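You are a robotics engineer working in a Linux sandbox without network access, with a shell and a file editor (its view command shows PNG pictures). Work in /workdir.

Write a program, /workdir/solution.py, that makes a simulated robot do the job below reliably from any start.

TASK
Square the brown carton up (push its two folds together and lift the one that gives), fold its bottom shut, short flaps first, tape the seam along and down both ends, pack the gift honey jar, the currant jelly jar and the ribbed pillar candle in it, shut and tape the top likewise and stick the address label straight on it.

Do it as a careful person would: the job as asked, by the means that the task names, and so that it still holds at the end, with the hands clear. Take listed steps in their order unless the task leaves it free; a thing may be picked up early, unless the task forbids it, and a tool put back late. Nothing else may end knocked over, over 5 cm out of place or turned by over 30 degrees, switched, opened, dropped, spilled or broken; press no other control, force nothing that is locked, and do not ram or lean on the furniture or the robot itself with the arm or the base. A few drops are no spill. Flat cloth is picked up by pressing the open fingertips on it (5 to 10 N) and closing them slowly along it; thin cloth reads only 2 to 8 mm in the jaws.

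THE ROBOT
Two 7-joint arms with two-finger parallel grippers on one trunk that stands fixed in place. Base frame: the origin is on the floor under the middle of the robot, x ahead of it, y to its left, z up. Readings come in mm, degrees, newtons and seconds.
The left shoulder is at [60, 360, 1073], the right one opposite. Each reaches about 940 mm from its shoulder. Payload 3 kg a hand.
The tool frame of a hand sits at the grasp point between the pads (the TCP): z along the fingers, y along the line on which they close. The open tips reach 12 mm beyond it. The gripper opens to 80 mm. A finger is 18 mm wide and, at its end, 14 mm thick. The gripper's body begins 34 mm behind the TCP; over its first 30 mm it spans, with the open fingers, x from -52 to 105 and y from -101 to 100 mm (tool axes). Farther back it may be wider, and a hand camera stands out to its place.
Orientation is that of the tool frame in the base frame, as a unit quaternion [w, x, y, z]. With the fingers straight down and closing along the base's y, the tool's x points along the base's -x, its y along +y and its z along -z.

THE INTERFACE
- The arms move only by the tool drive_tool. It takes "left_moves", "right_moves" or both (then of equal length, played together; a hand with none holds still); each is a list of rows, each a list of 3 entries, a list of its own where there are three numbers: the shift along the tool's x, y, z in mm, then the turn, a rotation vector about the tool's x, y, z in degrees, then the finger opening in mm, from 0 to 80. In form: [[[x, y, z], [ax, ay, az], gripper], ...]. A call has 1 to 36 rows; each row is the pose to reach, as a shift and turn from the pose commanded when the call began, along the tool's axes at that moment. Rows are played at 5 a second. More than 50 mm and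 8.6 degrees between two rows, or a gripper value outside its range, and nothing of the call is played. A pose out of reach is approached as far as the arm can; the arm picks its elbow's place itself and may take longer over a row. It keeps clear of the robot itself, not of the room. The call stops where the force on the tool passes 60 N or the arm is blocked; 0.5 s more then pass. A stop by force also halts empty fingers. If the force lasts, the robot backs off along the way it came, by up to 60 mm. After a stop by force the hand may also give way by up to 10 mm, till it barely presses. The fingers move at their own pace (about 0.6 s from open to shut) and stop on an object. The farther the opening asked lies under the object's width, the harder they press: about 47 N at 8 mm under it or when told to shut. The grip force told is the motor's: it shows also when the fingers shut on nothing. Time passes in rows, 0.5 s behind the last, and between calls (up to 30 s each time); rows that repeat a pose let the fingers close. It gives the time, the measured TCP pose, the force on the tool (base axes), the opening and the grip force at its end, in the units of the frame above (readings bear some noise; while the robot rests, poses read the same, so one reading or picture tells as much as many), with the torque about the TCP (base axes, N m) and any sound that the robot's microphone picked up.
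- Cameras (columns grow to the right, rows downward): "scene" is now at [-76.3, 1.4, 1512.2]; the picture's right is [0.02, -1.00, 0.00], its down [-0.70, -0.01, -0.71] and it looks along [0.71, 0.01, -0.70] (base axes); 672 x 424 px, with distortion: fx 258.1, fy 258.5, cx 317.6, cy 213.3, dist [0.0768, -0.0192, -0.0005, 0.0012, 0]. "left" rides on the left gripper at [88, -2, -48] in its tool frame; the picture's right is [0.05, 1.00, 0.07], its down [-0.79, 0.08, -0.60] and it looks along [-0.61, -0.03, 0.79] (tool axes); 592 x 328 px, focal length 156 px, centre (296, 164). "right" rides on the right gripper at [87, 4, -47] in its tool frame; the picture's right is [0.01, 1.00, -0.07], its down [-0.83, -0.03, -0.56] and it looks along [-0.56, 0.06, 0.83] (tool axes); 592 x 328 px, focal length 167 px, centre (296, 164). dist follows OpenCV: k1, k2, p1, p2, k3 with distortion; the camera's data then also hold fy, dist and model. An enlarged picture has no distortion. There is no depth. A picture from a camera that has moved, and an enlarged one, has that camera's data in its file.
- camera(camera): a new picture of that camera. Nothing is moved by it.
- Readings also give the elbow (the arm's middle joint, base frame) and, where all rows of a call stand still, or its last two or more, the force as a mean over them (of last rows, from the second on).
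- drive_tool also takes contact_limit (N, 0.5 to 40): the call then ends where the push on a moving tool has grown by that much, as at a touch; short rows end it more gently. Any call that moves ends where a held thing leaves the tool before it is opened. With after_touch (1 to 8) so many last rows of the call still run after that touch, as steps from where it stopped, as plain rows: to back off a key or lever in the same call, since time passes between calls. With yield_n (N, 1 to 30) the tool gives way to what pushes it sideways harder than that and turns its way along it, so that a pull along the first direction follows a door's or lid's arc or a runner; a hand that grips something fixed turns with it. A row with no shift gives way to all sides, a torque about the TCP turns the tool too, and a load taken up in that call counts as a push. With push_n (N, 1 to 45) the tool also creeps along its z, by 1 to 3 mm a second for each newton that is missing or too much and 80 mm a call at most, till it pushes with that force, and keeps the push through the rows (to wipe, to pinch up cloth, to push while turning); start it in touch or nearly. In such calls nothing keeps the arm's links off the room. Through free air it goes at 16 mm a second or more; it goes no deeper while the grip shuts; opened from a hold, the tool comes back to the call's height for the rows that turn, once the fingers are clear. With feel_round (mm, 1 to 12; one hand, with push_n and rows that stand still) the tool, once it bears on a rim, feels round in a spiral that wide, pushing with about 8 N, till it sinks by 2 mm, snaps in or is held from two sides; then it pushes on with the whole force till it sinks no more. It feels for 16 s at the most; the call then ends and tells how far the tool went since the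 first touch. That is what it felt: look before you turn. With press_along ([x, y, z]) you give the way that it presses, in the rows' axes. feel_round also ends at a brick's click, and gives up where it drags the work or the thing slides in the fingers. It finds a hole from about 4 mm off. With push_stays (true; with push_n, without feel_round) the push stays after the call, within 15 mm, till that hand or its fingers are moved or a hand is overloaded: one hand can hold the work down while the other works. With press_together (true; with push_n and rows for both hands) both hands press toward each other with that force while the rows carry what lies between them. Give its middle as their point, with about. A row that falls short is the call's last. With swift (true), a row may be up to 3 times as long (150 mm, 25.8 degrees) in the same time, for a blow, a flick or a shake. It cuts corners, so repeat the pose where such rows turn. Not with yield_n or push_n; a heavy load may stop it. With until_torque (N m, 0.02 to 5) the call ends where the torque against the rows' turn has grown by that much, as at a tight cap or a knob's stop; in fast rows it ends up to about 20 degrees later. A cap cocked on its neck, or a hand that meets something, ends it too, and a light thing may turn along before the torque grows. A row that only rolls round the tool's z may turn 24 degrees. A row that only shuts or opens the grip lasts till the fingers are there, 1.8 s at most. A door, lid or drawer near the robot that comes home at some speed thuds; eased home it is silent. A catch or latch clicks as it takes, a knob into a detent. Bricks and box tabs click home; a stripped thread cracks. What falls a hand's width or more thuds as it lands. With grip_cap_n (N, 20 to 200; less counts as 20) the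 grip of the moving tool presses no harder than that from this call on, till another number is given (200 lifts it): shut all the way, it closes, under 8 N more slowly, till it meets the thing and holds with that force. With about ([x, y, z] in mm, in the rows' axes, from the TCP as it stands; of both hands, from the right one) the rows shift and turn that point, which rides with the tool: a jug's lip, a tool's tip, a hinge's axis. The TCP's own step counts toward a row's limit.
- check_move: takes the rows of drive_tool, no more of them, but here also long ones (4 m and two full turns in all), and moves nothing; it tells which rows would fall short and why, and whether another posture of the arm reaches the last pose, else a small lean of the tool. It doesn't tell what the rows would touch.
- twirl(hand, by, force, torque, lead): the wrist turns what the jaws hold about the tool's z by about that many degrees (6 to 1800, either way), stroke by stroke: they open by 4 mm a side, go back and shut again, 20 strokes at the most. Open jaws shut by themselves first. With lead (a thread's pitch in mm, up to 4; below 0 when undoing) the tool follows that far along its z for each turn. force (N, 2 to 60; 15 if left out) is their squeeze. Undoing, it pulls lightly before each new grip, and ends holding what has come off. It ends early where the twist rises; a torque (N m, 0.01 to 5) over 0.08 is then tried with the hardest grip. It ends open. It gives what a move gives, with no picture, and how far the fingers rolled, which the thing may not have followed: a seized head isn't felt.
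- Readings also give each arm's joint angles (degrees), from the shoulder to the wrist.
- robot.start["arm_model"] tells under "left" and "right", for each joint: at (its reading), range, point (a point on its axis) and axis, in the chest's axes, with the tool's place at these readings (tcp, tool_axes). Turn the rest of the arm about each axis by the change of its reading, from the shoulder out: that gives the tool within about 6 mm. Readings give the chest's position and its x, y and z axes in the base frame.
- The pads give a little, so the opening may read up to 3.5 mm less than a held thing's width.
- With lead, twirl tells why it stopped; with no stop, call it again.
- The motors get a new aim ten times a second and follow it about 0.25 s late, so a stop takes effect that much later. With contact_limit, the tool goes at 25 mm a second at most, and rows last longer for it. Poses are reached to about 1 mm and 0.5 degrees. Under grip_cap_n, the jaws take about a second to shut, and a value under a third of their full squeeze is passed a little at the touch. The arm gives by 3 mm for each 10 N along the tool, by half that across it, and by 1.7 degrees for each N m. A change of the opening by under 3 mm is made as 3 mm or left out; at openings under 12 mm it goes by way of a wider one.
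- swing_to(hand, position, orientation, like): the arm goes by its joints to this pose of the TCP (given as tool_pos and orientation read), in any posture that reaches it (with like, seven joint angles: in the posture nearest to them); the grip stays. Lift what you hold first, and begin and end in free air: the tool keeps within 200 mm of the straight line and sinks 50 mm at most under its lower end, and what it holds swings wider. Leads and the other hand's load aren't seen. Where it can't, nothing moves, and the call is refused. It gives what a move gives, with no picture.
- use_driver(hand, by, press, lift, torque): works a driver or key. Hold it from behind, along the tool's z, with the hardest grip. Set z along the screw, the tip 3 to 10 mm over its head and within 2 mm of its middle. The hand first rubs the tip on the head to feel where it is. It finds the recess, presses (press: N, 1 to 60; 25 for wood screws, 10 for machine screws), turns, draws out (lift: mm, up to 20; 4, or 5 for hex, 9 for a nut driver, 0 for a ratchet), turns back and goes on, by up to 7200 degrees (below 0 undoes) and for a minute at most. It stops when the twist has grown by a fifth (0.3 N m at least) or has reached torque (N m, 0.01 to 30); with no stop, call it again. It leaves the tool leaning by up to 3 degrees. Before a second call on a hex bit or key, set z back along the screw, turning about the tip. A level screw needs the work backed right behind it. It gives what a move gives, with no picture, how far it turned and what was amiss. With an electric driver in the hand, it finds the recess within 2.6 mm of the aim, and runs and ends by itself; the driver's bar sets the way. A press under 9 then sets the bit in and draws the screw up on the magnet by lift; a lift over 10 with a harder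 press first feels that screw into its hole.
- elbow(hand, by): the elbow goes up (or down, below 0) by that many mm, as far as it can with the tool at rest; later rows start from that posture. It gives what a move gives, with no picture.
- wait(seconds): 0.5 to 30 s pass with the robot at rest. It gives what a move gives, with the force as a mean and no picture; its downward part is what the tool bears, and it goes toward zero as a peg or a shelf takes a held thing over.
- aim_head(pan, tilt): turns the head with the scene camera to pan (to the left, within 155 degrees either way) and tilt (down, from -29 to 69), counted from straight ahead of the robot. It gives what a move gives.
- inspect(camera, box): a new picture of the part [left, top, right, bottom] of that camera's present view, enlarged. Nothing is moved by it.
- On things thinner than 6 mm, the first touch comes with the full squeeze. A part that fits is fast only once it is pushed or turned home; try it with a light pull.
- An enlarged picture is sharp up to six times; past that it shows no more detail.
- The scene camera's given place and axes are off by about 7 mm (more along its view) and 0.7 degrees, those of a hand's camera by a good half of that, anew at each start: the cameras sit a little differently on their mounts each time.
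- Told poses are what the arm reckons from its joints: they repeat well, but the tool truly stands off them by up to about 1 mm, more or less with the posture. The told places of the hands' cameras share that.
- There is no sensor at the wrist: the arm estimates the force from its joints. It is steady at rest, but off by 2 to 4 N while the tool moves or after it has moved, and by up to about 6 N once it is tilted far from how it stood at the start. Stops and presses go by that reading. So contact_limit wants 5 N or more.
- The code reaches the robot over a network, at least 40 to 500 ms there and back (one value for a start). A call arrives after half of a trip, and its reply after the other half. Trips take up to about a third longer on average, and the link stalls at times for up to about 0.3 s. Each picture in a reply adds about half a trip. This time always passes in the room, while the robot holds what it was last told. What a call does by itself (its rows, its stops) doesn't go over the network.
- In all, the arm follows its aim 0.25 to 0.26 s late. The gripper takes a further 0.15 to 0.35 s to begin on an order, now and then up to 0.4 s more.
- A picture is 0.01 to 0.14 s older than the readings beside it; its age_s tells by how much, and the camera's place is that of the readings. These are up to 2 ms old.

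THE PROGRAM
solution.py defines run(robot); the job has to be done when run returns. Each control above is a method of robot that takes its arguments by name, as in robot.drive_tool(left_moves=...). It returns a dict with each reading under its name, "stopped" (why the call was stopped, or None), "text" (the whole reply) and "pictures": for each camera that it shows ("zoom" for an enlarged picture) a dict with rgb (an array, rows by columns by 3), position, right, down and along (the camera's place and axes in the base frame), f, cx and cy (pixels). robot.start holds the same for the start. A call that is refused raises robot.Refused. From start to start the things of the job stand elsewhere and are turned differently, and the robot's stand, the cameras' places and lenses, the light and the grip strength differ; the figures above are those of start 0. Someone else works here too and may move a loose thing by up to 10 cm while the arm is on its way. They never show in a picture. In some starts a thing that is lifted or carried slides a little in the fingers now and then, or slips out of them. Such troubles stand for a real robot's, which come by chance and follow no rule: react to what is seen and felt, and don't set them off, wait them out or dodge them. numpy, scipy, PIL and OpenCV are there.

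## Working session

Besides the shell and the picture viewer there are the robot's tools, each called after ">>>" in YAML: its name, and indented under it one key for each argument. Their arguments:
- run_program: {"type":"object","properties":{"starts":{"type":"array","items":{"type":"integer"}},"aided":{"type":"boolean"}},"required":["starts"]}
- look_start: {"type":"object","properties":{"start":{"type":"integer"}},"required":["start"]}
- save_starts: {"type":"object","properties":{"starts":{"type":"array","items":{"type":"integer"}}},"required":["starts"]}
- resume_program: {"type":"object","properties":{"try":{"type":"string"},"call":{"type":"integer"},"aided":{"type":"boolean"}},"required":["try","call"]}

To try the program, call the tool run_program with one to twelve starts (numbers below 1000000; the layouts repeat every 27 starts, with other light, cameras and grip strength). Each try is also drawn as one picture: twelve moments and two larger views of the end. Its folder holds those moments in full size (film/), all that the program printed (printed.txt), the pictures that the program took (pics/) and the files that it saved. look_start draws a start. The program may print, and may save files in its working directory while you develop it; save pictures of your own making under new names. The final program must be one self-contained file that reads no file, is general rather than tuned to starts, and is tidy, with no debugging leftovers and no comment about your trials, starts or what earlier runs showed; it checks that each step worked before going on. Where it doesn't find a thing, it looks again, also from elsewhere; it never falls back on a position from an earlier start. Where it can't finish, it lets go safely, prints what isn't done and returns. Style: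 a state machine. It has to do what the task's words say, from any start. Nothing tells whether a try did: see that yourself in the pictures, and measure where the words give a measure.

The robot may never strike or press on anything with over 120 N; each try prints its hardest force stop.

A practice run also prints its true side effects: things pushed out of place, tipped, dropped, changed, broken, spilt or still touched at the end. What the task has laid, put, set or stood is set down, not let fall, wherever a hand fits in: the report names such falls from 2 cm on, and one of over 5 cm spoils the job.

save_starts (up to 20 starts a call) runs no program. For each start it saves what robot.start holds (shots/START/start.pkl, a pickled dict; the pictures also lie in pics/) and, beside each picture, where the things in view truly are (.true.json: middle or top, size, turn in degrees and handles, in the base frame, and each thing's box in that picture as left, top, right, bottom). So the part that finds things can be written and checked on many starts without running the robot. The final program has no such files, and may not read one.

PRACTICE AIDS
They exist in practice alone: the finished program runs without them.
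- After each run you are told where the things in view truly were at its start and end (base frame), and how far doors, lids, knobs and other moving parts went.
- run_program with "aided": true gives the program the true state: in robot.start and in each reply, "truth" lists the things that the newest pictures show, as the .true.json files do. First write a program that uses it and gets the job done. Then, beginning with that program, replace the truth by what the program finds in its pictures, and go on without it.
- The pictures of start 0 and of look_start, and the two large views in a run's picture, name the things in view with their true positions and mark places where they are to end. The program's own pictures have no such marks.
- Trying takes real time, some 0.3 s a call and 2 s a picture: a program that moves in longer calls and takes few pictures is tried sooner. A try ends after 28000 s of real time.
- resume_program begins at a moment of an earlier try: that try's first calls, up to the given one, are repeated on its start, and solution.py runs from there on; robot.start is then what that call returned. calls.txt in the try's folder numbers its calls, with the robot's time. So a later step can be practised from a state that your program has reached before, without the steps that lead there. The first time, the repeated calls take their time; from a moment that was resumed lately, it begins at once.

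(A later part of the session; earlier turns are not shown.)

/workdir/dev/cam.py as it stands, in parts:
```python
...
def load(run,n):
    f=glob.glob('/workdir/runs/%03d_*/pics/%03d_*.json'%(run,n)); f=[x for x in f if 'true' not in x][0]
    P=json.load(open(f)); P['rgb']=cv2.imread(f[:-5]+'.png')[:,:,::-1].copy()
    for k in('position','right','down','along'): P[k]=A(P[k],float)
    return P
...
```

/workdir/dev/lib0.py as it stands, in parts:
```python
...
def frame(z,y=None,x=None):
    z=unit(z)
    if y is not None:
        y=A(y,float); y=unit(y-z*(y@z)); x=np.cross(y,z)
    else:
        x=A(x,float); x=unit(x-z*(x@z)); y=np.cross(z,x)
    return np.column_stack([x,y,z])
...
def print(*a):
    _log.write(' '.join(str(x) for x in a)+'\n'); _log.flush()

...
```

View /workdir/start0/pics/000_scene.png

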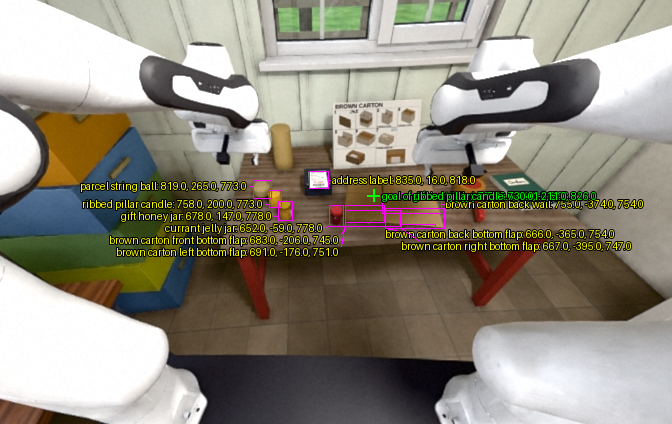

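```bash
cd /workdir; cat dev/lay.py; cat dev/t2.py; cat dev/mont.py; cat dev/cam.py; cat dev/last.sh; cat dev/mk.sh
```

```text
import sys,json,pickle,numpy as np,cv2
sys.path.insert(0,'/workdir/dev')
from cam import *
ims=[]
for n in range(20):
    st=pickle.load(open(f'/workdir/shots/{n}/start.pkl','rb')); P=dict(st['pictures']['scene'])
    for k in('position','right','down','along'): P[k]=A(P[k],float)
    d=json.load(open(f'/workdir/shots/{n}/pics/000_scene.true.json')); d=d if isinstance(d,list) else d.get('things',d); T={t['name']:t for t in d}
    zt=T['brown carton inside']['top'][2]-84
    s=.24; im=rect(P,[0,0,zt],[0,-1,0],[1,0,0],(-500,850),(420,1080),s).copy()
    def px(x,y): return (int((-y+500)*s),int((1080-x)*s))
    for y in range(-800,500,200): cv2.line(im,px(420,y),px(440,y),(255,255,0) if y==0 else (255,255,255))
    for x in(500,600,700,800,900): cv2.line(im,px(x,500),px(x,470),(255,255,255)); cv2.line(im,px(x,-10),px(x,10),(0,255,255))
    for k,col in(('gift honey jar',(255,255,0)),('currant jelly jar',(255,0,0)),('ribbed pillar candle',(0,255,0)),('parcel string ball',(255,255,255)),('address label',(0,0,255))):
        if k in T: cv2.circle(im,px(*T[k]['centre'][:2]),int(T[k]['size'][0]/2*s),col,1)
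    cv2.putText(im,str(n),(3,14),0,.5,(0,255,255),1); ims.append(im)
    c=T['brown carton inside']; u=A([np.cos(np.radians(c['yaw'])),np.sin(np.radians(c['yaw']))]); v=A([-u[1],u[0]]); cc=A(c['top'][:2])+42*v+80*u
    print(n,int(zt),'carton',cc.astype(int),int(c['yaw']),*[f"{k.split()[-2][:3]} {int(T[k]['centre'][0])},{int(T[k]['centre'][1])}"+(f",{int(T[k]['yaw'])}" if 'label' in k or 'gun' in k else '') for k in('gift honey jar','currant jelly jar','ribbed pillar candle','parcel string ball','address label','red tape gun') if k in T])
M=np.vstack([np.hstack(ims[i:i+4]) for i in range(0,20,4)]); cv2.imwrite('/tmp/m.png',M[:,:,::-1])
from arm import *
GUN=A([[x,-18,0,20] for x in(-145,-110,-75,-40)]+[[37,8,0,58],[100,-30,0,35]],float)
def tape(c,yaw,h,gx,beta,p0=5,p1=55):
    u=H(yaw); s=-u; v=np.cross(Z,u); top=A([c[0],c[1],h])
    P=[(-150,-45,p0),(-126,-50,p0),(-126,0,p0),(-50,12,p0),(30,12,25),(110,12,p1),(126,-50,p1),(128,-50,36),(160,-40,36)]
    W=[gunpose(top+s*a+Z*z,s,psi,gx,beta) for a,z,psi in P]
    G=A([np.c_[top+s*a+Z*z+(GUN[:,:3]-ROLLER)@gunframe(s,psi).T,GUN[:,3]] for a,z,psi in P])
    o=options('right',W)
    if o is None: return -99,-99,-99
    Q,m,Sp=o; ok=np.argsort(-m)[:6]; best=(-99,-99,-99)
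    L=[]
    for ln in(0,20):
      for du in(-70,-20):
        RL=frame(-Z*C(8+ln)+u*S(8+ln),x=-u); fork=(top-u*85+Z*13,RL)
        pl,RB,g=side_pose(top-Z*3.7+v*79.6+u*du,v,90,30,1,35); RB=frame(RB[:,2],x=-u); T=rot(v,-ln); tip=top+v*55+u*du
        br=(tip+T@(pl-tip),T@RB)
        o=options('left',[fork,(fork[0]+Z*40+v*100,RL),br])
        if o is not None: L.append(o)
    for QL,mL,SL in L:
        for i in ok:
            O=np.concatenate([Sp[i],G],1)
            cl=np.minimum(gap(SL[:,0,None,:],O[None,:4]).min(1),gap(SL[:,2,None,:-1],O[None,3:]).min(1)+8)
            sc=np.minimum(np.minimum(mL,m[i]),cl); j=sc.argmax()
            if sc[j]>min(best): best=(int(m[i]),int(mL[j]),int(cl[j]))
    return best
if __name__=='__main__':
  from multiprocessing import Pool
  def f(a):
    gx,beta,yaw=a
    return f'{beta:2d} {yaw:4d} '+' | '.join('%3d %3d %3d'%tuple(np.min([tape(c,yaw,h,gx,beta) for h in(920,843)],0)) for c in((620,-100),(680,-100),(620,-180),(680,-180),(620,-260),(680,-260)))
  with Pool(8) as p:
    for r in p.imap(f,[(gx,beta,yaw) for gx,beta in((-55,0),(-85,30)) for yaw in(-10,-20,-30,-40,-50,-60,-75)]): print(r)
#!/usr/bin/env python3
"""mont.py [-c cols] [-w width] files/ids... -> /tmp/m.png (ids are picture numbers in the latest run)"""
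import sys,glob,os
from PIL import Image,ImageDraw
a=sys.argv[1:]; cols=2; w=672; run=sorted(glob.glob('/workdir/runs/*'),key=lambda s:int(os.path.basename(s).split('_')[0]))[-1]; out='/tmp/m.png'
while a and a[0].startswith('-'):
    if a[0]=='-c': cols=int(a[1])
    if a[0]=='-w': w=int(a[1])
    if a[0]=='-o': out=a[1]
    if a[0]=='-r': run=glob.glob('/workdir/runs/%03d_*'%int(a[1]))[0]
    a=a[2:]
fs=[]
allp=sorted(glob.glob(run+'/pics/*.png'),key=lambda s:int(os.path.basename(s).split('_')[0]))
for x in a:
    if x=='all': fs+=[f for f in allp if not os.path.basename(f).startswith('000')]
    elif x.startswith('last'): fs+=allp[-int(x[4:]):]
    elif x.isdigit(): fs+=sorted(glob.glob(run+'/pics/%03d_*.png'%int(x)))
    elif os.path.exists(x): fs.append(x)
    else: fs+=sorted(glob.glob(run+'/'+x))
ims=[]
for f in fs:
    im=Image.open(f).convert('RGB'); im=im.resize((w,int(im.height*w/im.width)),Image.LANCZOS)
    d=ImageDraw.Draw(im); t=os.path.basename(f)[:-4]; d.rectangle([0,0,6*len(t)+4,11],fill='black'); d.text((2,0),t,fill='yellow'); ims.append(im)
rows=[ims[i:i+cols] for i in range(0,len(ims),cols)]
M=Image.new('RGB',(w*min(cols,len(ims)),sum(max(i.height for i in r) for r in rows))); y=0
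for r in rows:
    for k,i in enumerate(r): M.paste(i,(k*w,y))
    y+=max(i.height for i in r)
M.save(out); print(run,M.size,[os.path.basename(f) for f in fs])
import json,numpy as np,cv2,glob
A=np.array
def load(run,n):
    f=glob.glob('/workdir/runs/%03d_*/pics/%03d_*.json'%(run,n)); f=[x for x in f if 'true' not in x][0]
    P=json.load(open(f)); P['rgb']=cv2.imread(f[:-5]+'.png')[:,:,::-1].copy()
    for k in('position','right','down','along'): P[k]=A(P[k],float)
    return P
def ray(P,u,v):
    d=P['right']*(u-P['cx'])/P['f']+P['down']*(v-P['cy'])/P.get('fy',P['f'])+P['along']; return d/np.linalg.norm(d)
def hit(P,u,v,z):
    d=ray(P,u,v); return P['position']+d*(z-P['position'][2])/d[2]
def tri(obs):
    M=np.zeros((3,3));b=np.zeros(3)
    for P,u,v in obs:
        d=ray(P,u,v); Q=np.eye(3)-np.outer(d,d); M+=Q; b+=Q@P['position']
    return np.linalg.solve(M,b)
def proj(P,X):
    q=(A(X,float)-P['position'])@np.column_stack([P['right'],P['down'],P['along']])
    x,y=q[...,0]/q[...,2],q[...,1]/q[...,2]
    if 'dist' in P:
        k1,k2,p1,p2,k3=P['dist']; r=x*x+y*y; s=1+k1*r+k2*r*r+k3*r**3
        x,y=x*s+2*p1*x*y+p2*(r+2*x*x),y*s+p1*(r+2*y*y)+2*p2*x*y
    return np.stack([P['cx']+P['f']*x,P['cy']+P.get('fy',P['f'])*y],-1)
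def rect(P,o,ex,ey,xr,yr,s):
    xs=np.arange(xr[0],xr[1],1/s); ys=np.arange(yr[1],yr[0],-1/s); X,Y=np.meshgrid(xs,ys)
    uv=proj(P,A(o)+X[...,None]*A(ex)+Y[...,None]*A(ey)).astype(np.float32)
    return cv2.remap(P['rgb'],uv[...,0],uv[...,1],cv2.INTER_LINEAR)
#!/bin/bash
d=$(ls -d /workdir/runs/* | sort -t/ -k4 -n | tail -1); cat $d/log.txt
#!/bin/bash
cd /workdir; cat dev/lib0.py dev/common.py dev/e.py > solution.py; python -m py_compile solution.py
```

```bash
cd /workdir; sed -n '/^def main/,$p' runs/034_start9/solution.py; echo ------; sed -n '/^def main/,$p' runs/035_start9/solution.py; echo -----; sed -n '/^def main/,$p' runs/039_start9/solution.py; echo ----; sed -n '/^def main/,$p' runs/032_start9/solution.py
```

```text
------
-----
def main(b):
    zt=730; b.call('camera',camera='scene'); b.grip['left']=b.grip['right']=80
    c,u,v,w,n=tube(b,zt); top=c+Z*51.7; ch=c+Z*48; print(c,u)
    def Q(sg,al,r=55,dz=0,lean=8,dx=0,du=60):
        p,R,g=side_pose(ch+sg*v*79.6+u*du,sg*v,al,r,1,lean); return p+Z*dz+sg*v*dx,R,g
    b.move(left=[Q(1,90,45,-5,22,0,0)],step=3,hold=2); b.show('press')
    b.move(right=[Q(-1,-72,82,80,0,25),Q(-1,-72,82,-10,0,20)],step=25)
    b.move(right=[Q(-1,*a) for a in[(-72,82,-10,0),(-60,82,-10,0),(-45,82,-10,0),(-30,82,-10,0),(-15,70,0,4),(0,68),(10,66),(20,64),(35,58,0,15),(50,50,0,22),(70,42,0,22),(90,40,0,22),(90,40,-5,22)]],step=12,hold=2); b.show('flap 2'); b.carton()
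    b.move(left=[Q(1,70,50,0,22,0,0),Q(1,45,60,0,22,0,0),Q(1,20,70,10,22,0,0),Q(1,20,70,40,22,10,0)],step=20); b.carton()
    RL=frame(-Z*C(8)+u*S(8),x=-u)
    def F(al,r=62,dz=0,g=36):
        pt=ch+v*79.6-u*85+(Z*C(al)-v*S(al))*r+(v*C(al)+Z*S(al))*3.7
        return pt-v*g/2-RL@A([0,0,12])+Z*(dz+1.2),RL,g
    b.move(left=[F(15,62,50,60)]); b.move(left=[F(15,62,0,60),F(30,62,0,60),F(45,62,0,50),F(60),F(75),F(90)],step=12); b.show('both'); b.carton()
    b.move(left=[F(90)]*5,push_n=25,push_stays=True); b.show('hold')
    b.move(right=[Q(-1,90,40,80,22,40),(A([680,-400,1000]),DOWN)]); b.carton(); b.look(c,300)
    G=Rz(6); p=A([741,-462,zt+28]); R=G@np.diag([-1,1,-1.])
    b.move(right=[(p+Z*150,R,60),(p+Z*40,R,60)]); b.go('right',p,step=10); b.go('right',g=0,hold=3,grip_cap_n=200); b.show('grasp'); print(b.st['right_grasp_force'])
    b.go('right',p+Z*250)
    c,u,v,w,n=tube(b,zt); top=c+Z*51.7; print(c,u)
    s=-u; wall=top+u*(113.6+12)
    Rm=gunpose(wall,s,10)[1]; b.go('right',A([720,-330,1100]),Rm); print(b.st['right_joint angles'])
    b.move(right=[gunpose(wall+u*40+Z*40,s,-25),gunpose(wall+u*25-Z*45,s,-25)],hold=2); b.show('ready'); print(b.st['right_joint angles'],b.n); b.look(c+Z*100,400); gunstate(b)
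    for d in(0,4,8,12):
        o=b.move(right=[gunpose(wall-u*d-Z*45,s,-25)],step=4,hold=2); b.show(d); print(heard(o))
    for z in(-30,-15,0):
        o=b.move(right=[gunpose(wall-u*12+Z*z,s,-25)],step=5,hold=2); b.show(z); print(heard(o))
    for a in(30,60,90):
        o=b.move(right=[gunpose(wall-u*12+u*C(a)*0+Z*S(a)*7-u*(a/90)**2*10,s,-25+a/9)],step=3,hold=2); b.show(a); print(heard(o))
    for d in(50,80):
        o=b.move(right=[gunpose(wall-u*d+Z*7,s,-15)],step=8,hold=2); b.show(d); print(heard(o))
    b.look(wall,200); b.carton(); gunstate(b); b.call('camera',camera='left')
----
```

```bash
cd /workdir; for r in 032 034 035 031; do echo "--- $r"; awk '/^def run\(/{f=1} f' runs/${r}_start9/solution.py | tail -32; done; python dev/lay.py
```

```text
--- 032
def run(robot):
    b=Bot(robot); zt=731; b.call('camera',camera='scene'); b.grip['left']=40
    p,R=b.cmd['left']; b.go('left',p+A([0,80,80]))
    standup(b,zt,(650,-60),-45)
    c,u,v=stand(b); c[2]=zt+128+48; sk=u*163*C(83)/2; print(c)
    def P(al,r=60,dz=0):
        W=[flap_pose(c+sk+v*79.6,v,al,r,-1),flap_pose(c-sk-v*79.6,-v,al,r,-1)]
        return [(p+Z*dz,R,g) for p,R,g in W]
    both(b,[P(8,60,120)]); b.show('above'); b.look(c,300)
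    both(b,[P(8)],step=20)
    last=0
    for mx in(30,60,90,120):
        for al in range(last+15,mx+1,15) if last==0 else (mx-15,mx):
            both(b,[P(-a) for a in np.linspace(last*0,al,4)[1:]] if al==mx-15 else [P(-al)],step=10,hold=2); b.show(al); b.carton()
        if mx==90: b.look(c,300)
        both(b,[P(-a) for a in np.linspace(mx,-4,6)[1:]],step=15,hold=1); b.carton('rest'); last=mx
    both(b,[P(8,60,120)]); b.look(c,300)
--- 034
def run(robot):
    b=Bot(robot); zt=730; b.call('camera',camera='scene'); b.grip['left']=b.grip['right']=0
    c,u,v,w,n=tube(b,zt); ch=c+Z*44
    def P(al,r=55,dz=0,lean=8,dx=0):
        W=[side_pose(ch-u*110,-n,al,r,1,lean),side_pose(ch+u*110,n,al,r,1,lean)]
        return [(p+Z*dz+s*n*dx,R,g) for (p,R,g),s in zip(W,(-1,1))]
    pl,Rl=b.cmd['left']; pr,Rr=b.cmd['right']
    b.move(left=[(pl+A([-50,150,0]),)],right=[(pr+A([0,-200,0]),)])
    W=P(0,55,100,dx=30)
    b.swing('left',*W[0][:2]); b.swing('right',*W[1][:2]); b.show('above'); print(b.st['left_joint angles'],b.st['right_joint angles'])
    both(b,[P(0,55,100,dx=30),P(0,55,0,dx=25)],step=25); b.look(c,300)
    both(b,[P(a) for a in(0,15,30)],step=10,hold=2); b.show(30); b.carton()
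    both(b,[P(a) for a in(45,60)],step=10,hold=2); b.show(60); b.carton()
    both(b,[P(a,48) for a in(75,90)],step=10,hold=2); b.show(90); b.carton()
    both(b,[P(a,48) for a in(105,)],step=10,hold=2); b.show(105); b.carton(); b.look(c,300)
    both(b,[P(a,48) for a in(90,75,60,45,30)]+[P(30,50,70,dx=40)],step=15,hold=2); b.show('rest'); b.carton(); b.look(c,300)
    print(b.n)
    c,u,v,w,n=tube(b,zt); ch=c+Z*48
    def Q(al,r=55,dz=0,lean=8,dx=0):
        W=[side_pose(ch+v*79.6,v,al,r,1,lean),side_pose(ch-v*79.6,-v,al,r,1,lean)]
        return [(p+Z*dz+s*v*dx,R,g) for (p,R,g),s in zip(W,(1,-1))]
    pl,Rl=b.cmd['left']; pr,Rr=b.cmd['right']
    b.move(left=[(pl+A([0,100,30]),)],right=[(pr+A([-50,-100,30]),)])
    W=Q(-72,82,80,0,25)
    b.swing('left',*W[0][:2]); b.swing('right',*W[1][:2]); b.show('above'); print(b.st['left_joint angles'],b.st['right_joint angles'])
    both(b,[Q(-72,82,-10,0,20)],step=25); b.look(c,300)
    both(b,[Q(a,82,-10,0) for a in(-72,-60,-45,-30)],step=10,hold=2); b.show(-30); b.carton()
    both(b,[Q(a,68) for a in(-15,0)],step=10,hold=2); b.show(0); b.carton()
    for a in(10,20,30,45,60):
        o=both(b,[Q(a,60)],step=3,hold=2,contact_limit=25); b.show(a); b.carton()
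        if o['stopped']: break
    b.look(c,300)
--- 035
def run(robot):
    b=Bot(robot); zt=730; b.call('camera',camera='scene'); b.grip['left']=b.grip['right']=80
    c,u,v,w,n=tube(b,zt); ch=c+Z*48
    def Q(sg,al,r=55,dz=0,lean=8,dx=0,du=0):
        p,R,g=side_pose(ch+sg*v*79.6+u*du,sg*v,al,r,1,lean); return p+Z*dz+sg*v*dx,R,g
    pl,Rl=b.cmd['left']; pr,Rr=b.cmd['right']
    b.move(left=[(pl+A([50,150,20]),)],right=[(pr+A([0,0,20]),)])
    W=Q(1,-72,82,80,0,25); b.go('left',W[0],W[1]); b.show('above'); print(b.st['left_joint angles'])
    RA=frame(-Z*C(8)+v*S(8),x=-v); pa=ch-v*45+Z*12
    b.move(right=[(pa+Z*110,RA,76),(pa+Z*55,)]); b.go('right',pa+Z*-4,step=10,hold=2); b.show('hold'); b.carton(); b.look(c,300); print(b.st['right_joint angles'])
    b.move(left=[Q(1,-72,82,-10,0,20)],step=25)
    for seq in([(-72,82,-10,0),(-60,82,-10,0)],[(-45,82,-10,0),(-30,82,-10,0)],[(-15,70,0,4),(0,68)],[(10,66),(20,64)],[(35,58,0,15),(50,50,0,22)],[(70,45,0,22)]):
        o=b.move(left=[Q(1,*a) for a in seq],step=10,hold=2); b.show(seq[-1][0]); b.carton()
    b.look(c,300)
    b.move(right=[(pa+Z*110,)],step=20); b.carton('A off')
    W=Q(-1,-72,82,80,0,25)
    b.move(right=[(pa+Z*110-v*100,),W],left=[Q(1,90,45,0,22)]); b.show('B down'); b.carton(); print(b.n)
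    b.move(right=[Q(-1,-72,82,-10,0,20)],step=25)
    for seq in([(-72,82,-10,0),(-60,82,-10,0)],[(-45,82,-10,0),(-30,82,-10,0)],[(-15,70,0,4),(0,68)],[(10,66),(20,64)],[(35,58,0,15),(50,50,0,22)],[(70,42,0,22)],[(90,40,0,22)]):
        o=b.move(right=[Q(-1,*a) for a in seq],step=10,hold=2); b.show(seq[-1][0]); b.carton()
    b.look(c,300)
    b.move(left=[Q(1,50,60,0,22),Q(1,30,60,60,22,40)],right=[Q(-1,50,60,0,22),Q(-1,30,60,60,22,40)],step=20); b.carton('rest'); b.look(c,300)
--- 031
def run(robot):
    b=Bot(robot); zt=b.truth()['brown carton inside']['top'][2]-83
    square(b,zt,(660,-110),-60); b.look(A([660,-110,800]),350)
    standup(b,zt,(670,-130),-40)
0 742 carton [ 763 -294] -96 hon 678,147 jel 652,-59 pil 758,200 str 819,265 add 835,16,-85
1 743 carton [ 716 -295] -92 hon 610,0 jel 874,180 pil 697,44 str 766,198 add 831,14,-125 tap 704,-648,-39
2 749 carton [ 684 -332] -98 hon 735,-83 jel 754,133 pil 701,3 str 737,223 add 849,11,-117
3 739 carton [ 695 -315] -79 hon 690,-37 jel 639,101 pil 598,13 add 861,-31,-98
4 739 carton [ 728 -287] -73 hon 625,153 jel 647,36 pil 747,155 str 755,330 add 799,15,-82
5 747 carton [ 751 -283] -103 hon 814,135 jel 656,23 pil 703,75 str 796,332 add 830,26,-85 tap 818,-624,28
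6 746 carton [ 742 -466] -71 hon 776,47 jel 683,3 pil 695,-139 str 876,200 add 871,-102,-94
7 748 carton [ 691 -312] -86 hon 621,-4 jel 726,-41 pil 714,130 add 861,44,-103 tap 716,-586,40
8 748 carton [ 704 -235] -109 hon 812,178 jel 626,36 pil 718,15 str 877,343 add 864,39,-96
9 730 carton [ 693 -118] -86 hon 807,313 jel 709,159 pil 638,315 str 789,449 add 903,125,-94
10 739 carton [ 757 -177] -85 hon 816,256 jel 730,106 pil 603,277 str 783,366 add 827,146,-86
11 730 carton [ 690 -235] -75 hon 650,47 jel 648,228 pil 624,122 str 716,402 add 855,105,-114
12 747 carton [ 664 -333] -63 hon 785,79 jel 586,-28 pil 683,98 str 728,262 add 793,-45,-93
13 737 carton [ 714 -395] -97 hon 698,105 jel 591,45 pil 569,-91 add 782,-66,-80
14 731 carton [ 742 -387] -87 hon 664,-61 jel 886,61 pil 720,119 add 851,-83,-108
15 736 carton [ 645 -193] -91 hon 637,263 jel 774,178 pil 675,74 str 806,387 add 853,103,-93
16 748 carton [ 696 -302] -116 hon 879,52 jel 790,117 pil 643,31 str 777,263 add 853,-47,-97 tap 690,-666,10
17 737 carton [ 737 -192] -81 hon 710,127 jel 751,347 pil 637,105 str 750,454 add 871,158,-89
18 738 carton [ 675 -102] -82 hon 597,284 jel 688,265 pil 762,195 str 775,404 add 863,104,-89
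19 732 carton [ 759 -304] -84 hon 690,101 jel 613,121 pil 641,-17 str 812,301 add 803,30,-90
```

View /tmp/m.png

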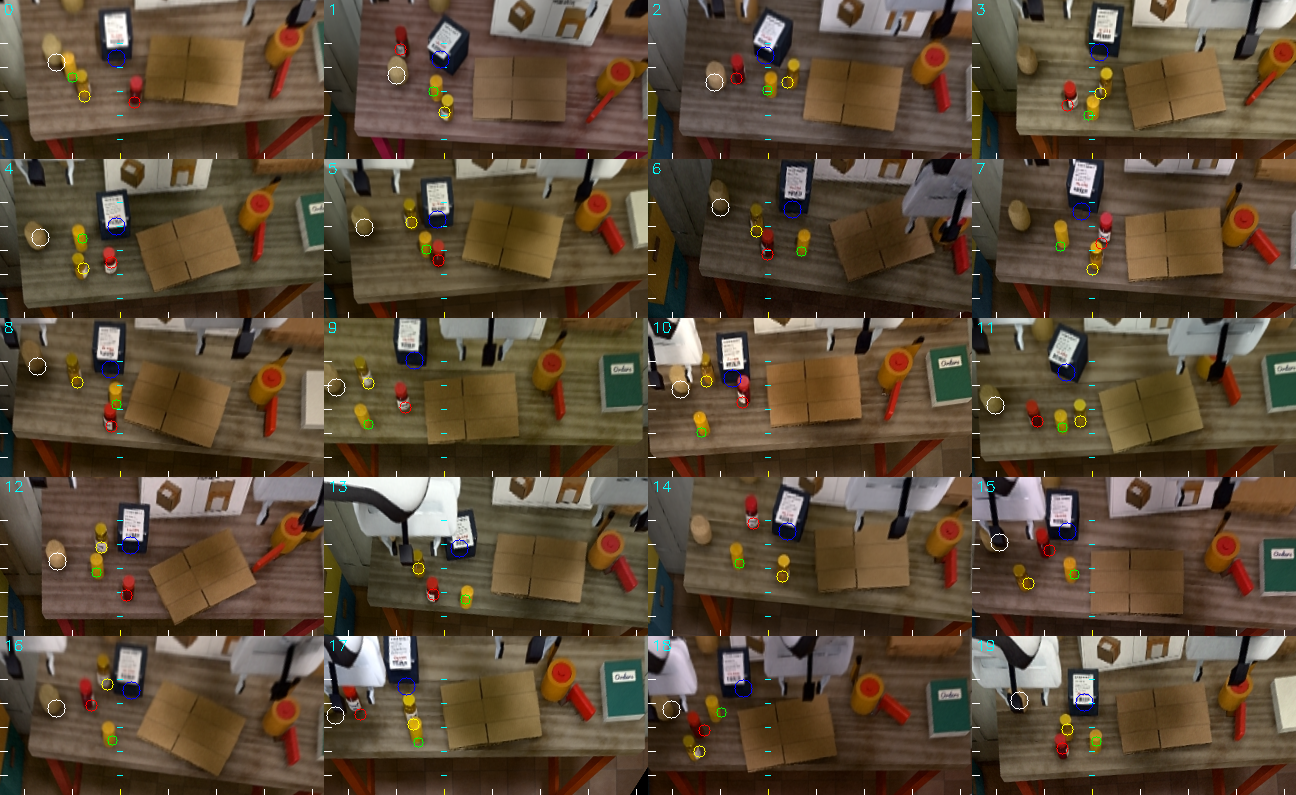

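```bash
cd /workdir; cat runs/043_start9/log.txt; ls runs/043_start9 runs/043_start9/pics | head -40; tail -30 runs/043_start9/calls.txt | cut -c1-150
```

```text
[3] free t=178.6 | l 587 -8 922.2 F -3 3 26 g36 | r 866 -215 1022.5 F 1 -2 -4 g22
[4] wall t=182.3 | l 587 -8 922.0 F -3 3 24 g36 | r 848 -203 1022.5 F 2 -2 -4 g22 STOP stopped in row 15 (right hand): the force on the tool changed by as much as was asked; the commanded pose now 
['heard: rip', "stopped in row 15 (right hand): the force on the tool changed by as much as was asked; the commanded pose now lies on the row's line, as far along as the tool got"] -120.74390466769967
[5] 1 a-126 z-50 t=183.3 | l 586 -6 921.9 F -8 6 25 g36 | r 844 -203 1029.0 F 8 -7 -5 g22
[]
[6] 5 a-126 z-13 t=185.0 | l 585 -6 921.8 F -9 7 25 g36 | r 844 -202 1065.8 F 6 -6 -5 g22
['heard: rip']
[7] 8 a-123 z4 t=186.6 | l 587 -8 922.0 F -2 3 24 g36 | r 837 -195 1085.3 F 0 -1 -4 g22
['heard: rip']
[8] 11 a-114 z11 t=188.1 | l 587 -8 922.0 F -2 3 24 g36 | r 824 -186 1096.6 F 1 -2 -4 g22
[]
[9] over t=190.2 | l 587 -8 922.0 F -2 3 24 g36 | r 815 -180 1103.4 F -0 -1 -5 g22
[10] top t=192.1 | l 587 -8 922.1 F -2 3 25 g36 | r 815 -179 1095.4 F -0 -1 -2 g22 STOP stopped in row 6 (right hand): the force on the tool changed by as much as was asked; the commanded pose now l
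["stopped in row 6 (right hand): the force on the tool changed by as much as was asked; the commanded pose now lies on the row's line, as far along as the tool got"] 8.072119694213143
[11] 14 a-91 z12 t=193.6 | l 588 -8 922.2 F -0 2 24 g36 | r 797 -166 1100.9 F 1 -3 3 g22
[]
[12] 19 a-46 z12 t=195.5 | l 587 -8 922.1 F -2 4 26 g36 | r 743 -127 1107.9 F 2 -2 5 g22
['heard: rip']
[19] brace t=205.6 | l 687 38 895.5 F -2 0 8 g80 | r 743 -127 1107.2 F 0 1 -1 g22
[-133.3, -54.9, 137.2, 75.0, 66.3, 87.6, -43.3] [302.0, 185.0, 1204.9] 19
     backB=90 frontB=90 frontT=2 leftB=90 leftW=88 rightB=90 ([610, -131, 859], -36.0, 90) [658, -64, 901]
[20] 27 a27 z12 t=208.1 | l 687 38 895.6 F -0 0 8 g80 | r 610 -32 1116.5 F 1 -1 -5 g22
[]
[21] 35 a100 z12 t=212.7 | l 688 38 895.9 F 1 0 7 g80 | r 473 66 1077.1 F -0 -0 1 g22
['the left forearm leant on something, up to 10 N', 'heard: snap, rip']
t(heard(o))
  File "solution.py", line 71, in move
    if (e>30 or a>10) and 'push_n' not in k: raise RuntimeError(f'{h} short by {e:.0f} mm {a:.0f} deg {s.st[h+"_joint angles"]}')
                                             ^^^^^^^^^^^^^^^^^^^^^^^^^^^^^^^^^^^^^^^^^^^^^^^^^^^^^^^^^^^^^^^^^^^^^^^^^^^^^^^^^^^^
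RuntimeError: right short by 40 mm 7 deg [113.6, -7.3, -70.4, 139.9, 163.8, 47.1, -42.8]

runs/043_start9:
calls.txt
film
film.png
log.txt
pics
printed.txt
solution.py

runs/043_start9/pics:
122_zoom.json
122_zoom.png
123_left.json
123_left.png
124_scene.json
124_scene.png
139_zoom.json
139_zoom.png
148_scene.json
148_scene.png
82 163.2 s drive_tool
83 164.7 s drive_tool
84 166.9 s drive_tool
85 169.0 s drive_tool
86 173.6 s drive_tool
87 176.3 s drive_tool
88 176.5 s inspect
89 176.8 s camera
90 177.0 s camera
91 178.6 s drive_tool
92 182.3 s drive_tool
93 183.3 s drive_tool
94 185.0 s drive_tool
95 186.6 s drive_tool
96 188.1 s drive_tool
97 190.2 s drive_tool
98 192.1 s drive_tool
99 193.6 s drive_tool
100 195.5 s drive_tool
101 197.2 s drive_tool
102 199.1 s drive_tool
103 199.2 s inspect
104 201.2 s drive_tool
105 202.2 s drive_tool
106 204.1 s drive_tool
107 205.6 s drive_tool
108 208.1 s drive_tool
109 212.7 s drive_tool
110 213.6 s drive_tool
111 213.7 s camera
```

```bash
cd /workdir; python - <<'E'
import pickle,json,numpy as np
st=pickle.load(open('shots/9/start.pkl','rb'))
print([k for k in st]); print(st['arm_model']['right']['range'], st['right_joint angles'], st['left_joint angles'])
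d=json.load(open('shots/7/pics/000_scene.true.json')); d=d if isinstance(d,list) else d.get('things',d)
for t in d:
    if 'flap' not in t['name'] and 'wall' not in t['name']: print({k:v for k,v in t.items() if k!='box'})
print([t['name'][13:] for t in d if 'flap' in t['name'] or 'wall' in t['name']]); print([t for t in d if 'flap' in t['name']][0])
print({k:(v if k!='rgb' else v.shape) for k,v in st['pictures']['scene'].items()})
E
cat runs/032_start9/log.txt | tail -12; cat runs/043_start9/printed.txt | head -30 | cut -c1-250
```

```text
['stopped', 'text', 'clock', 'left_tool_pos', 'left_orientation', 'left_force', 'left_torque', 'left_finger_gap', 'left_grasp_force', 'left_joint angles', 'left_elbow', 'right_tool_pos', 'right_orientation', 'right_force', 'right_torque', 'right_finger_gap', 'right_grasp_force', 'right_joint angles', 'right_elbow', 'chest position', 'chest axes', 'head pan, tilt', 'pictures', 'arm_model']
[[-164.0, 164.0], [-99.0, 99.0], [-164.0, 164.0], [6.0, 174.0], [-164.0, 164.0], [-33.0, 179.0], [-209.0, 119.0]] [25.0, -2.6, 4.8, 124.2, 0.3, 58.4, 29.7] [0.4, -16.4, -0.9, 134.6, -0.3, 61.7, -0.4]
{'name': 'gift honey jar', 'centre': [621.0, -4.0, 783.0], 'size': [52.0, 52.0, 70.0], 'yaw': 41.0, 'tilt': 0, 'foot_top_z': [748.0, 818.0]}
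{'name': 'brown carton inside', 'top': [644.0, -236.0, 832.0], 'size': [208.0, 148.0], 'yaw': -86.0}
{'name': 'currant jelly jar', 'centre': [726.0, -41.0, 783.0], 'size': [52.0, 52.0, 70.0], 'yaw': -114.0, 'tilt': 0, 'foot_top_z': [748.0, 818.0]}
{'name': 'ribbed pillar candle', 'centre': [714.0, 130.0, 778.0], 'size': [48.0, 48.0, 60.0], 'yaw': -4.0, 'tilt': 0, 'foot_top_z': [748.0, 808.0]}
{'name': 'address label', 'centre': [861.0, 44.0, 823.0], 'size': [76.0, 114.0, 0.0], 'yaw': -103.0, 'tilt': 0, 'foot_top_z': [823.0, 824.0]}
{'name': 'red tape gun', 'centre': [716.0, -586.0, 777.0], 'size': [307.0, 125.0, 58.0], 'yaw': 40.0, 'tilt': 0, 'foot_top_z': [748.0, 806.0], 'handles': [[655.0, -659.0, 777.0]]}
['back bottom flap', 'back wall', 'front bottom flap', 'left bottom flap', 'right bottom flap', 'left wall', 'back top flap', 'front top flap', 'left top flap']
{'name': 'brown carton back bottom flap', 'centre': [608.0, -399.0, 759.0], 'handles': [[578.0, -437.0, 759.0]], 'moves': 'turns', 'axis': [0.06, -1.0, 0.0], 'pivot': [648.0, -396.0, 759.0], 'now': 0.0, 'shut_open': [90.0, 0.0], 'box': [408, 227, 487, 254]}
{'position': array([ -75.8,    3.8, 1513.2]), 'right': array([ 0.0424, -0.9991,  0.    ]), 'down': array([-0.6908, -0.0293, -0.7225]), 'along': array([ 0.7218,  0.0307, -0.6914]), 'f': 311.9, 'cx': 342.5, 'cy': 203.7, 'fy': 311.6, 'dist': array([ 0.0609, -0.0375, -0.    ,  0.002 ,  0.    ]), 'model': 'radial', 'age_s': 0.079, 'rgb': (424, 672, 3)}
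     backB=-59 frontB=-57 leftW=78 ([598, -114, 859], -31.0, 90) [639, -44, 901]
    rest backB=-28 frontB=-27 leftW=78 ([600, -115, 859], -29.0, 90) [639, -44, 901]
[22] 75 t=70.7 | l 732 43 935.4 F -4 -2 4 g0 | r 539 -128 936.1 F 5 4 5 g0
     backB=-75 frontB=-74 leftW=77 ([596, -113, 859], -31.0, 90) [639, -43, 901]
[23] 90 t=72.2 | l 733 44 921.2 F -3 -0 6 g0 | r 538 -130 921.3 F 2 3 6 g0
     backB=-90 frontB=-90 leftW=77 ([596, -113, 859], -31.0, 90) [639, -43, 901]
    rest backB=-46 frontB=-46 leftW=77 ([597, -114, 859], -31.0, 90) [638, -43, 901]
[26] 105 t=79.0 | l 731 42 907.2 F -0 -2 9 g0 | r 540 -128 907.4 F 2 3 8 g0
     backB=-114 frontB=-112 leftW=77 ([596, -112, 859], -32.0, 90) [639, -43, 901]
[27] 120 t=80.5 | l 728 40 891.4 F 2 1 6 g0 | r 543 -125 891.5 F -1 1 7 g0
     backB=-138 frontB=-137 leftW=77 ([596, -113, 859], -32.0, 90) [639, -43, 901]
    rest backB=-72 frontB=-73 leftW=85 ([596, -116, 859], -38.0, 90) [645, -51, 901]
```

```bash
mkdir -p /workdir/dev/src; cd /workdir/dev/src
cat > 10_base.py <<'E'
"""Sets a flat carton up, tapes its bottom, packs three goods, tapes its top and labels it.

The job is a state machine (class Job). Lengths are in mm, angles in degrees, forces in N,
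places in the robot's base frame.
"""
import math
from dataclasses import dataclass, replace

import cv2
import numpy as np
from scipy.optimize import least_squares
from scipy.spatial.transform import Rotation

HANDS = ("left", "right")
X, Y, Z = np.eye(3)


class Trouble(Exception):
    """A step did not go as it should."""


# ---------------------------------------------------------------- geometry

def vec(*values):
    return np.array(values, float)


def norm(v):
    return float(np.linalg.norm(v))


def unit(v):
    return np.asarray(v, float) / norm(v)


def sin(angle):
    return math.sin(math.radians(angle))


def cos(angle):
    return math.cos(math.radians(angle))


def heading(angle):
    """The level unit vector at this azimuth."""
    return vec(cos(angle), sin(angle), 0)


def azimuth(v):
    return math.degrees(math.atan2(v[1], v[0]))


def wrap(angle, period=360):
    return (angle + period / 2) % period - period / 2


def turn(axis, angle):
    return Rotation.from_rotvec(unit(axis) * angle, degrees=True).as_matrix()


def turn_between(a, b):
    """The rotation vector, in the axes of a, that turns a into b."""
    return Rotation.from_matrix(a.T @ b).as_rotvec(degrees=True)


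def axes(z, x=None, y=None):
    """Tool axes with this z, and with x or y as near to the given one as can be."""
    z = unit(z)
    if x is None:
        x = np.cross(y, z)
    x = unit(x - z * (x @ z))
    return np.column_stack([x, np.cross(z, x), z])


def leaning(toward, angle):
    """The fingers' direction when the back of the hand leans toward a level direction."""
    return -Z * cos(angle) - toward * sin(angle)


@dataclass(frozen=True, eq=False)
class Pose:
    """Place and axes of a hand's grasp point, and its finger opening."""
    p: np.ndarray
    R: np.ndarray
    gap: float

    @staticmethod
    def touching(point, R, spot, gap):
        """The pose that puts a spot of the hand, given in tool axes, on a point."""
        return Pose(point - R @ np.asarray(spot, float), R, gap)

    def by(self, shift):
        return replace(self, p=self.p + shift)

    def up(self, height):
        return self.by(Z * height)

    def jaws(self, gap):
        return replace(self, gap=gap)

    def turned(self, rotation, about):
        return Pose(about + rotation @ (self.p - about), rotation @ self.R, self.gap)

    def toward(self, other, share):
        step = Rotation.from_rotvec(turn_between(self.R, other.R) * share, degrees=True)
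        return Pose(self.p + (other.p - self.p) * share, self.R @ step.as_matrix(), other.gap)

    def steps_to(self, other, length, angle):
        need = max(norm(other.p - self.p) / length, norm(turn_between(self.R, other.R)) / angle)
        return max(1, math.ceil(need - 1e-6))
E
cat > 20_arm.py <<'E'


# ---------------------------------------------------------------- arm postures

HAND_BALLS = np.array([[0, 0, -230, 50], [0, 0, -175, 50], [0, 0, -125, 48], [0, -70, -65, 34],
                       [0, -25, -65, 34], [0, 25, -65, 34], [0, 70, -65, 34], [93, 0, -66, 24],
                       [50, 0, -90, 15], [0, 0, -15, 25]], float)
TRUNK_BALLS = np.array([[-40, 0, 800, 190], [-40, 0, 950, 190], [-40, 0, 1100, 190],
                        [-60, 0, 1300, 110], [-76, 0, 1480, 130]], float)
LIMB = slice(3, 10)
LIMB_AND_WRIST = slice(3, 12)
AMPLE = 22


def clearance(a, b):
    """The least distance between two sets of balls (x, y, z, radius)."""
    apart = np.linalg.norm(a[..., :, None, :3] - b[..., None, :, :3], axis=-1)
    return (apart - a[..., :, None, 3] - b[..., None, :, 3]).min((-1, -2))


class Arm:
    """Kinematics of one arm, for many postures (rows of joint angles) at once."""

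    def __init__(self, model, chest, chest_axes):
        to_base = np.array(chest_axes, float)
        self.at = np.array(model["at"], float)
        self.low, self.high = np.array(model["range"], float).T
        self.points = np.array(model["point"]) @ to_base + chest
        self.axes = np.array([unit(a) for a in model["axis"]]) @ to_base
        self.tcp = np.array(model["tcp"]) @ to_base + chest
        tool = np.array(model["tool_axes"]) @ to_base
        self.tool = axes(tool[2], x=tool[0])
        self.skew = np.array([np.cross(np.eye(3), a) for a in self.axes])

    def forward(self, q):
        a = np.radians(q - self.at)[..., None, None]
        joints = np.eye(3) + np.sin(a) * self.skew + (1 - np.cos(a)) * (self.skew @ self.skew)
        R, t = np.broadcast_to(np.eye(3), (len(q), 3, 3)), np.zeros((len(q), 3))
        points, pins = [], []
        for i in range(7):
            points.append(R @ self.points[i] + t)
            pins.append(R @ self.axes[i])
            R = R @ joints[:, i]
            t = points[-1] - R @ self.points[i]
        return R @ self.tcp + t, R @ self.tool, np.stack(points, 1), np.stack(pins, 1)

    def solve(self, q, pose, rounds=3):
        """Goes to a pose by the least joint motion, as the robot's own control does."""
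        for _ in range(rounds):
            p, R, points, pins = self.forward(q)
            twist = Rotation.from_matrix(pose.R @ R.transpose(0, 2, 1)).as_rotvec()
            miss = np.c_[pose.p - p, 300 * twist]
            J = np.concatenate([np.cross(pins, p[:, None] - points), 300 * pins], 2)
            normal = J.transpose(0, 2, 1) @ J + 100 * np.eye(6)
            step = np.degrees(J @ np.linalg.solve(normal, miss[..., None]))[..., 0]
            step *= (20 / np.maximum(20, np.abs(step).max(1)))[:, None]
            q = np.clip(q + step, self.low, self.high)
        return q, np.linalg.norm(miss, axis=1)

    def postures(self, pose, near):
        """Many postures that reach a pose; the first comes from the posture near."""
        q = self.at + np.random.default_rng(0).normal(0, 1, (70, 7)) * [50, 35, 60, 25, 80, 35, 80]
        q, miss = self.solve(np.clip(np.vstack([near, q]), self.low + 5, self.high - 5), pose, 30)
        return q[miss < 1]

    def balls(self, q):
        """Balls that cover upper arm, forearm and hand."""
        shape = q.shape[:-1]
        p, R, points, _ = self.forward(q.reshape(-1, 7))
        centres = [points[:, a] + (points[:, b] - points[:, a]) * share
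                   for a, b, count in ((0, 3, 4), (3, 5, 6)) for share in np.linspace(0, 1, count)]
        centres += [p + R @ ball[:3] for ball in HAND_BALLS]
        radii = np.broadcast_to(np.r_[[70] * 4, [62] * 6, HAND_BALLS[:, 3]], (len(p), 20))
        return np.dstack([np.stack(centres, 1), radii]).reshape(*shape, 20, 4)

    def follow(self, q, path, floor):
        """Joint tracks along a path, and how far each stays from limits, trunk and table."""
        track, margin = [q], np.full(len(q), np.inf)
        for a, b in zip(path[:1] + path, path):
            count = a.steps_to(b, 35, 9)
            for i in range(1, count + 1):
                q, miss = self.solve(q, a.toward(b, i / count))
                spare = np.minimum(np.minimum(q - self.low, self.high - q).min(1), q[:, 3] - 28)
                margin = np.minimum(margin, np.where(miss > 3, -miss, spare))
            track.append(q)
        track = np.stack(track[1:], 1)
        limb = self.balls(track)[:, :, LIMB]
        room = np.minimum(clearance(limb, TRUNK_BALLS), (limb[..., 2] - limb[..., 3]).min(2) - floor)
        return track, np.minimum(margin, room.min(1) / 2)
E
cat > 30_bot.py <<'E'


# ---------------------------------------------------------------- moving the robot

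@dataclass
class Plan:
    """Paths for one or both hands, and the postures to begin them in."""
    margin: float
    paths: dict
    postures: dict
    choice: int


class Bot:
    """Drives the hands through poses of the base frame."""

    def __init__(self, robot):
        self.robot = robot
        self.now = dict(robot.start)
        self.arms = {}
        self.aim = {}
        self.floor = 800.0
        for hand in HANDS:
            self.arms[hand] = Arm(robot.start["arm_model"][hand], np.array(self.now["chest position"]),
                                  self.now["chest axes"])
            self.aim[hand] = self.pose(hand)

    def call(self, name, **arguments):
        try:
            reply = getattr(self.robot, name)(**arguments)
        except self.robot.Refused as refusal:
            raise Trouble(f"the robot refused {name}: {refusal}") from None
        self.now.update(reply)
        return reply

    def pose(self, hand):
        w, x, y, z = self.now[hand + "_orientation"]
        return Pose(vec(*self.now[hand + "_tool_pos"]), Rotation.from_quat([x, y, z, w]).as_matrix(),
                    float(np.clip(self.gap(hand), 0, 80)))

    def gap(self, hand):
        return self.now[hand + "_finger_gap"]

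    def force(self, hand):
        return vec(*self.now[hand + "_force"])

    def joints(self, hand):
        return vec(*self.now[hand + "_joint angles"])

    def settle(self, hand):
        """Takes the hand to be where it is measured; true while it bears on nothing."""
        self.aim[hand] = self.pose(hand).jaws(self.aim[hand].gap)

    def move(self, step=40.0, angle=7.5, hold=0, **arguments):
        """Plays the paths given as left= and right= together. Tells whether a touch ended them."""
        paths = {hand: arguments.pop(hand) for hand in HANDS if hand in arguments}
        rows = {hand: [self.aim[hand]] for hand in paths}
        for i in range(max(len(path) for path in paths.values())):
            legs = {hand: (rows[hand][-1], path[min(i, len(path) - 1)]) for hand, path in paths.items()}
            count = max(a.steps_to(b, step, angle) for a, b in legs.values())
            for hand, (a, b) in legs.items():
                rows[hand] += [a.toward(b, k / count) for k in range(1, count + 1)]
        rows = {hand: poses[1:] + poses[-1:] * hold for hand, poses in rows.items()}
        while any(rows.values()):
            count = min(36, *(len(poses) for poses in rows.values()))
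            while any(self._turned_far(hand, poses[:count]) for hand, poses in rows.items()):
                count -= 1
            if self._play({hand: poses[:count] for hand, poses in rows.items()}, arguments):
                return True
            rows = {hand: poses[count:] for hand, poses in rows.items()}
        return False

    def _turned_far(self, hand, poses):
        return any(norm(turn_between(self.aim[hand].R, pose.R)) > 160 for pose in poses)

    def _play(self, rows, options):
        moves = {}
        for hand, poses in rows.items():
            start = self.aim[hand]
            moves[hand + "_moves"] = [[(start.R.T @ (pose.p - start.p)).tolist(),
                                       turn_between(start.R, pose.R).tolist(), float(pose.gap)]
                                      for pose in poses]
        stopped = self.call("drive_tool", **moves, **options)["stopped"]
        for hand, poses in rows.items():
            self.aim[hand] = poses[-1]
            is_short = self.pose(hand).steps_to(poses[-1], 25, 9) > 1 and "push_n" not in options
            if stopped or is_short:
                self.settle(hand)
            if is_short and not stopped:
                raise Trouble(f"the {hand} hand fell short")
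        if stopped and "as much as was asked" not in stopped:
            raise Trouble(stopped)
        return bool(stopped)

    def go(self, hand, *path, **options):
        return self.move(**{hand: list(path)}, **options)

    def both(self, pairs, **options):
        left, right = zip(*pairs)
        return self.move(left=list(left), right=list(right), **options)

    def shift(self, hand, by, **options):
        return self.go(hand, self.aim[hand].by(by), **options)

    def jaws(self, hand, gap, **options):
        self.go(hand, self.aim[hand].jaws(gap), hold=4, **options)

    def touch(self, hand, by, limit=5):
        """Feels its way along a shift till it touches something. Tells whether it did."""
        return self.shift(hand, by, step=3, contact_limit=limit)

    def plan(self, choices, staying=(), loads=None):
        """The best of several scripts {hand: path}, whose paths run side by side.

        The hands named in staying keep their posture; loads holds balls that ride on a hand.
        """
        best = Plan(-np.inf, {}, {}, -1)
        for choice, paths in enumerate(choices):
            tried = {hand: self._candidates(hand, path, hand in staying, (loads or {}).get(hand))
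                     for hand, path in paths.items()}
            if any(len(margin) == 0 for _, margin, _, _ in tried.values()):
                continue
            if len(tried) == 1:
                (hand, (postures, margin, effort, _)), = tried.items()
                i = np.argmax(margin - effort)
                plan = Plan(margin[i], paths, {hand: postures[i]}, choice)
            else:
                (ql, ml, el, bl), (qr, mr, er, br) = tried["left"], tried["right"]
                apart = np.minimum(clearance(bl[:, None, :, LIMB_AND_WRIST], br[None, :, :, 3:]),
                                   clearance(bl[:, None, :, 3:], br[None, :, :, LIMB_AND_WRIST]))
                margin = np.minimum(np.minimum(ml[:, None], mr[None]), apart.min(2) + 8)
                score = margin + 0.2 * (ml[:, None] + mr[None]) - el[:, None] - er[None]
                i, j = np.unravel_index(np.argmax(score), score.shape)
                plan = Plan(margin[i, j], paths, {"left": ql[i], "right": qr[j]}, choice)
            if plan.margin > best.margin + 1:
                best = plan
            if best.margin >= 0.75 * AMPLE:
                break
        return best

    def _candidates(self, hand, path, stays, load):
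        arm, q = self.arms[hand], self.joints(hand)
        postures = q[None] if stays else arm.postures(path[0], q)
        if len(postures) == 0:
            return postures, [], [], []
        track, margin = arm.follow(postures, [self.aim[hand] if stays else path[0]] + path, self.floor)
        margin = np.minimum(margin, AMPLE)
        effort = np.abs(postures - q) @ vec(1, 1, 1, 1, 1, 1, 0.3) / 80
        keep = np.argsort(effort - margin)[:14]
        balls = arm.balls(track[keep, 1:])
        if load is not None:
            riding = np.array([np.c_[pose.p + load[:, :3] @ pose.R.T, load[:, 3]] for pose in path])
            balls = np.concatenate([balls, np.broadcast_to(riding, (len(keep), *riding.shape))], 2)
        return postures[keep], margin[keep], effort[keep], balls

    def swing(self, hand, pose, posture):
        """Goes by the joints to a pose high in free air."""
        if abs(pose.gap - self.aim[hand].gap) > 2:
            self.shift(hand, 0 * Z) if False else self.go(hand, self.aim[hand].jaws(pose.gap))
        x, y, z, w = Rotation.from_matrix(pose.R).as_quat().tolist()
        reply = self.call("swing_to", hand=hand, position=pose.p.tolist(), orientation=[w, x, y, z],
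                          like=posture.tolist())
        self.settle(hand)
        if reply["stopped"]:
            raise Trouble(reply["stopped"])

    def begin(self, choices, staying=(), loads=None):
        """Picks the best script and brings the hands to its first poses. Gives the plan."""
        plan = self.plan(choices, staying, loads)
        if plan.margin < 0:
            raise Trouble("the arms cannot reach the work")
        for hand, path in plan.paths.items():
            if hand not in staying:
                self.swing(hand, path[0], plan.postures[hand])
        return plan
E
sed -i 's/self.shift(hand, 0 \* Z) if False else //' 30_bot.py
cd /workdir; python - <<'E'
import scipy,cv2,numpy,sys; print(scipy.__version__,cv2.__version__,numpy.__version__,sys.version)
E
grep -h "STOP" runs/0*/log.txt | sed 's/.*STOP//' | cut -c1-110 | sed 's/row [0-9]*/row N/' | sort | uniq -c
```

```text
1.16.1 4.12.0 2.3.5 3.13.15 (main, Aug  5 2026, 12:25:43) [GCC 15.3.0]
      2  stopped in row N (left hand): the force on the tool changed by as much as was asked; the commanded pose now l
      1  stopped in row N (left hand): the force on the tool passed its limit at 120 N (the readings are from after th
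      1  stopped in row N (left hand): the force on the tool passed its limit at 93 N (the readings are from after th
      2  stopped in row N (right hand): the force on the tool changed by as much as was asked; the commanded pose now
      5  stopped in row N (right hand): the force on the tool changed by as much as was asked; the commanded pose now 
      1  stopped in row N (right hand): the force on the tool passed its limit at 60 N (the readings are from after t
      1  stopped in row N (right hand): the force on the tool passed its limit at 66 N (the readings are from after th
      1  stopped in row N (right hand): the force on the tool passed its limit at 67 N (the readings are from after th
      1  stopped in row N (right hand): the force on the tool passed its limit at 68 N (the readings are from after t
      1  stopped in row N (right hand): the force on the tool passed its limit at 80 N (the readings are from after t
      1  stopped in row N (right hand): the force on the tool passed its limit at 80 N (the readings are from after th
```

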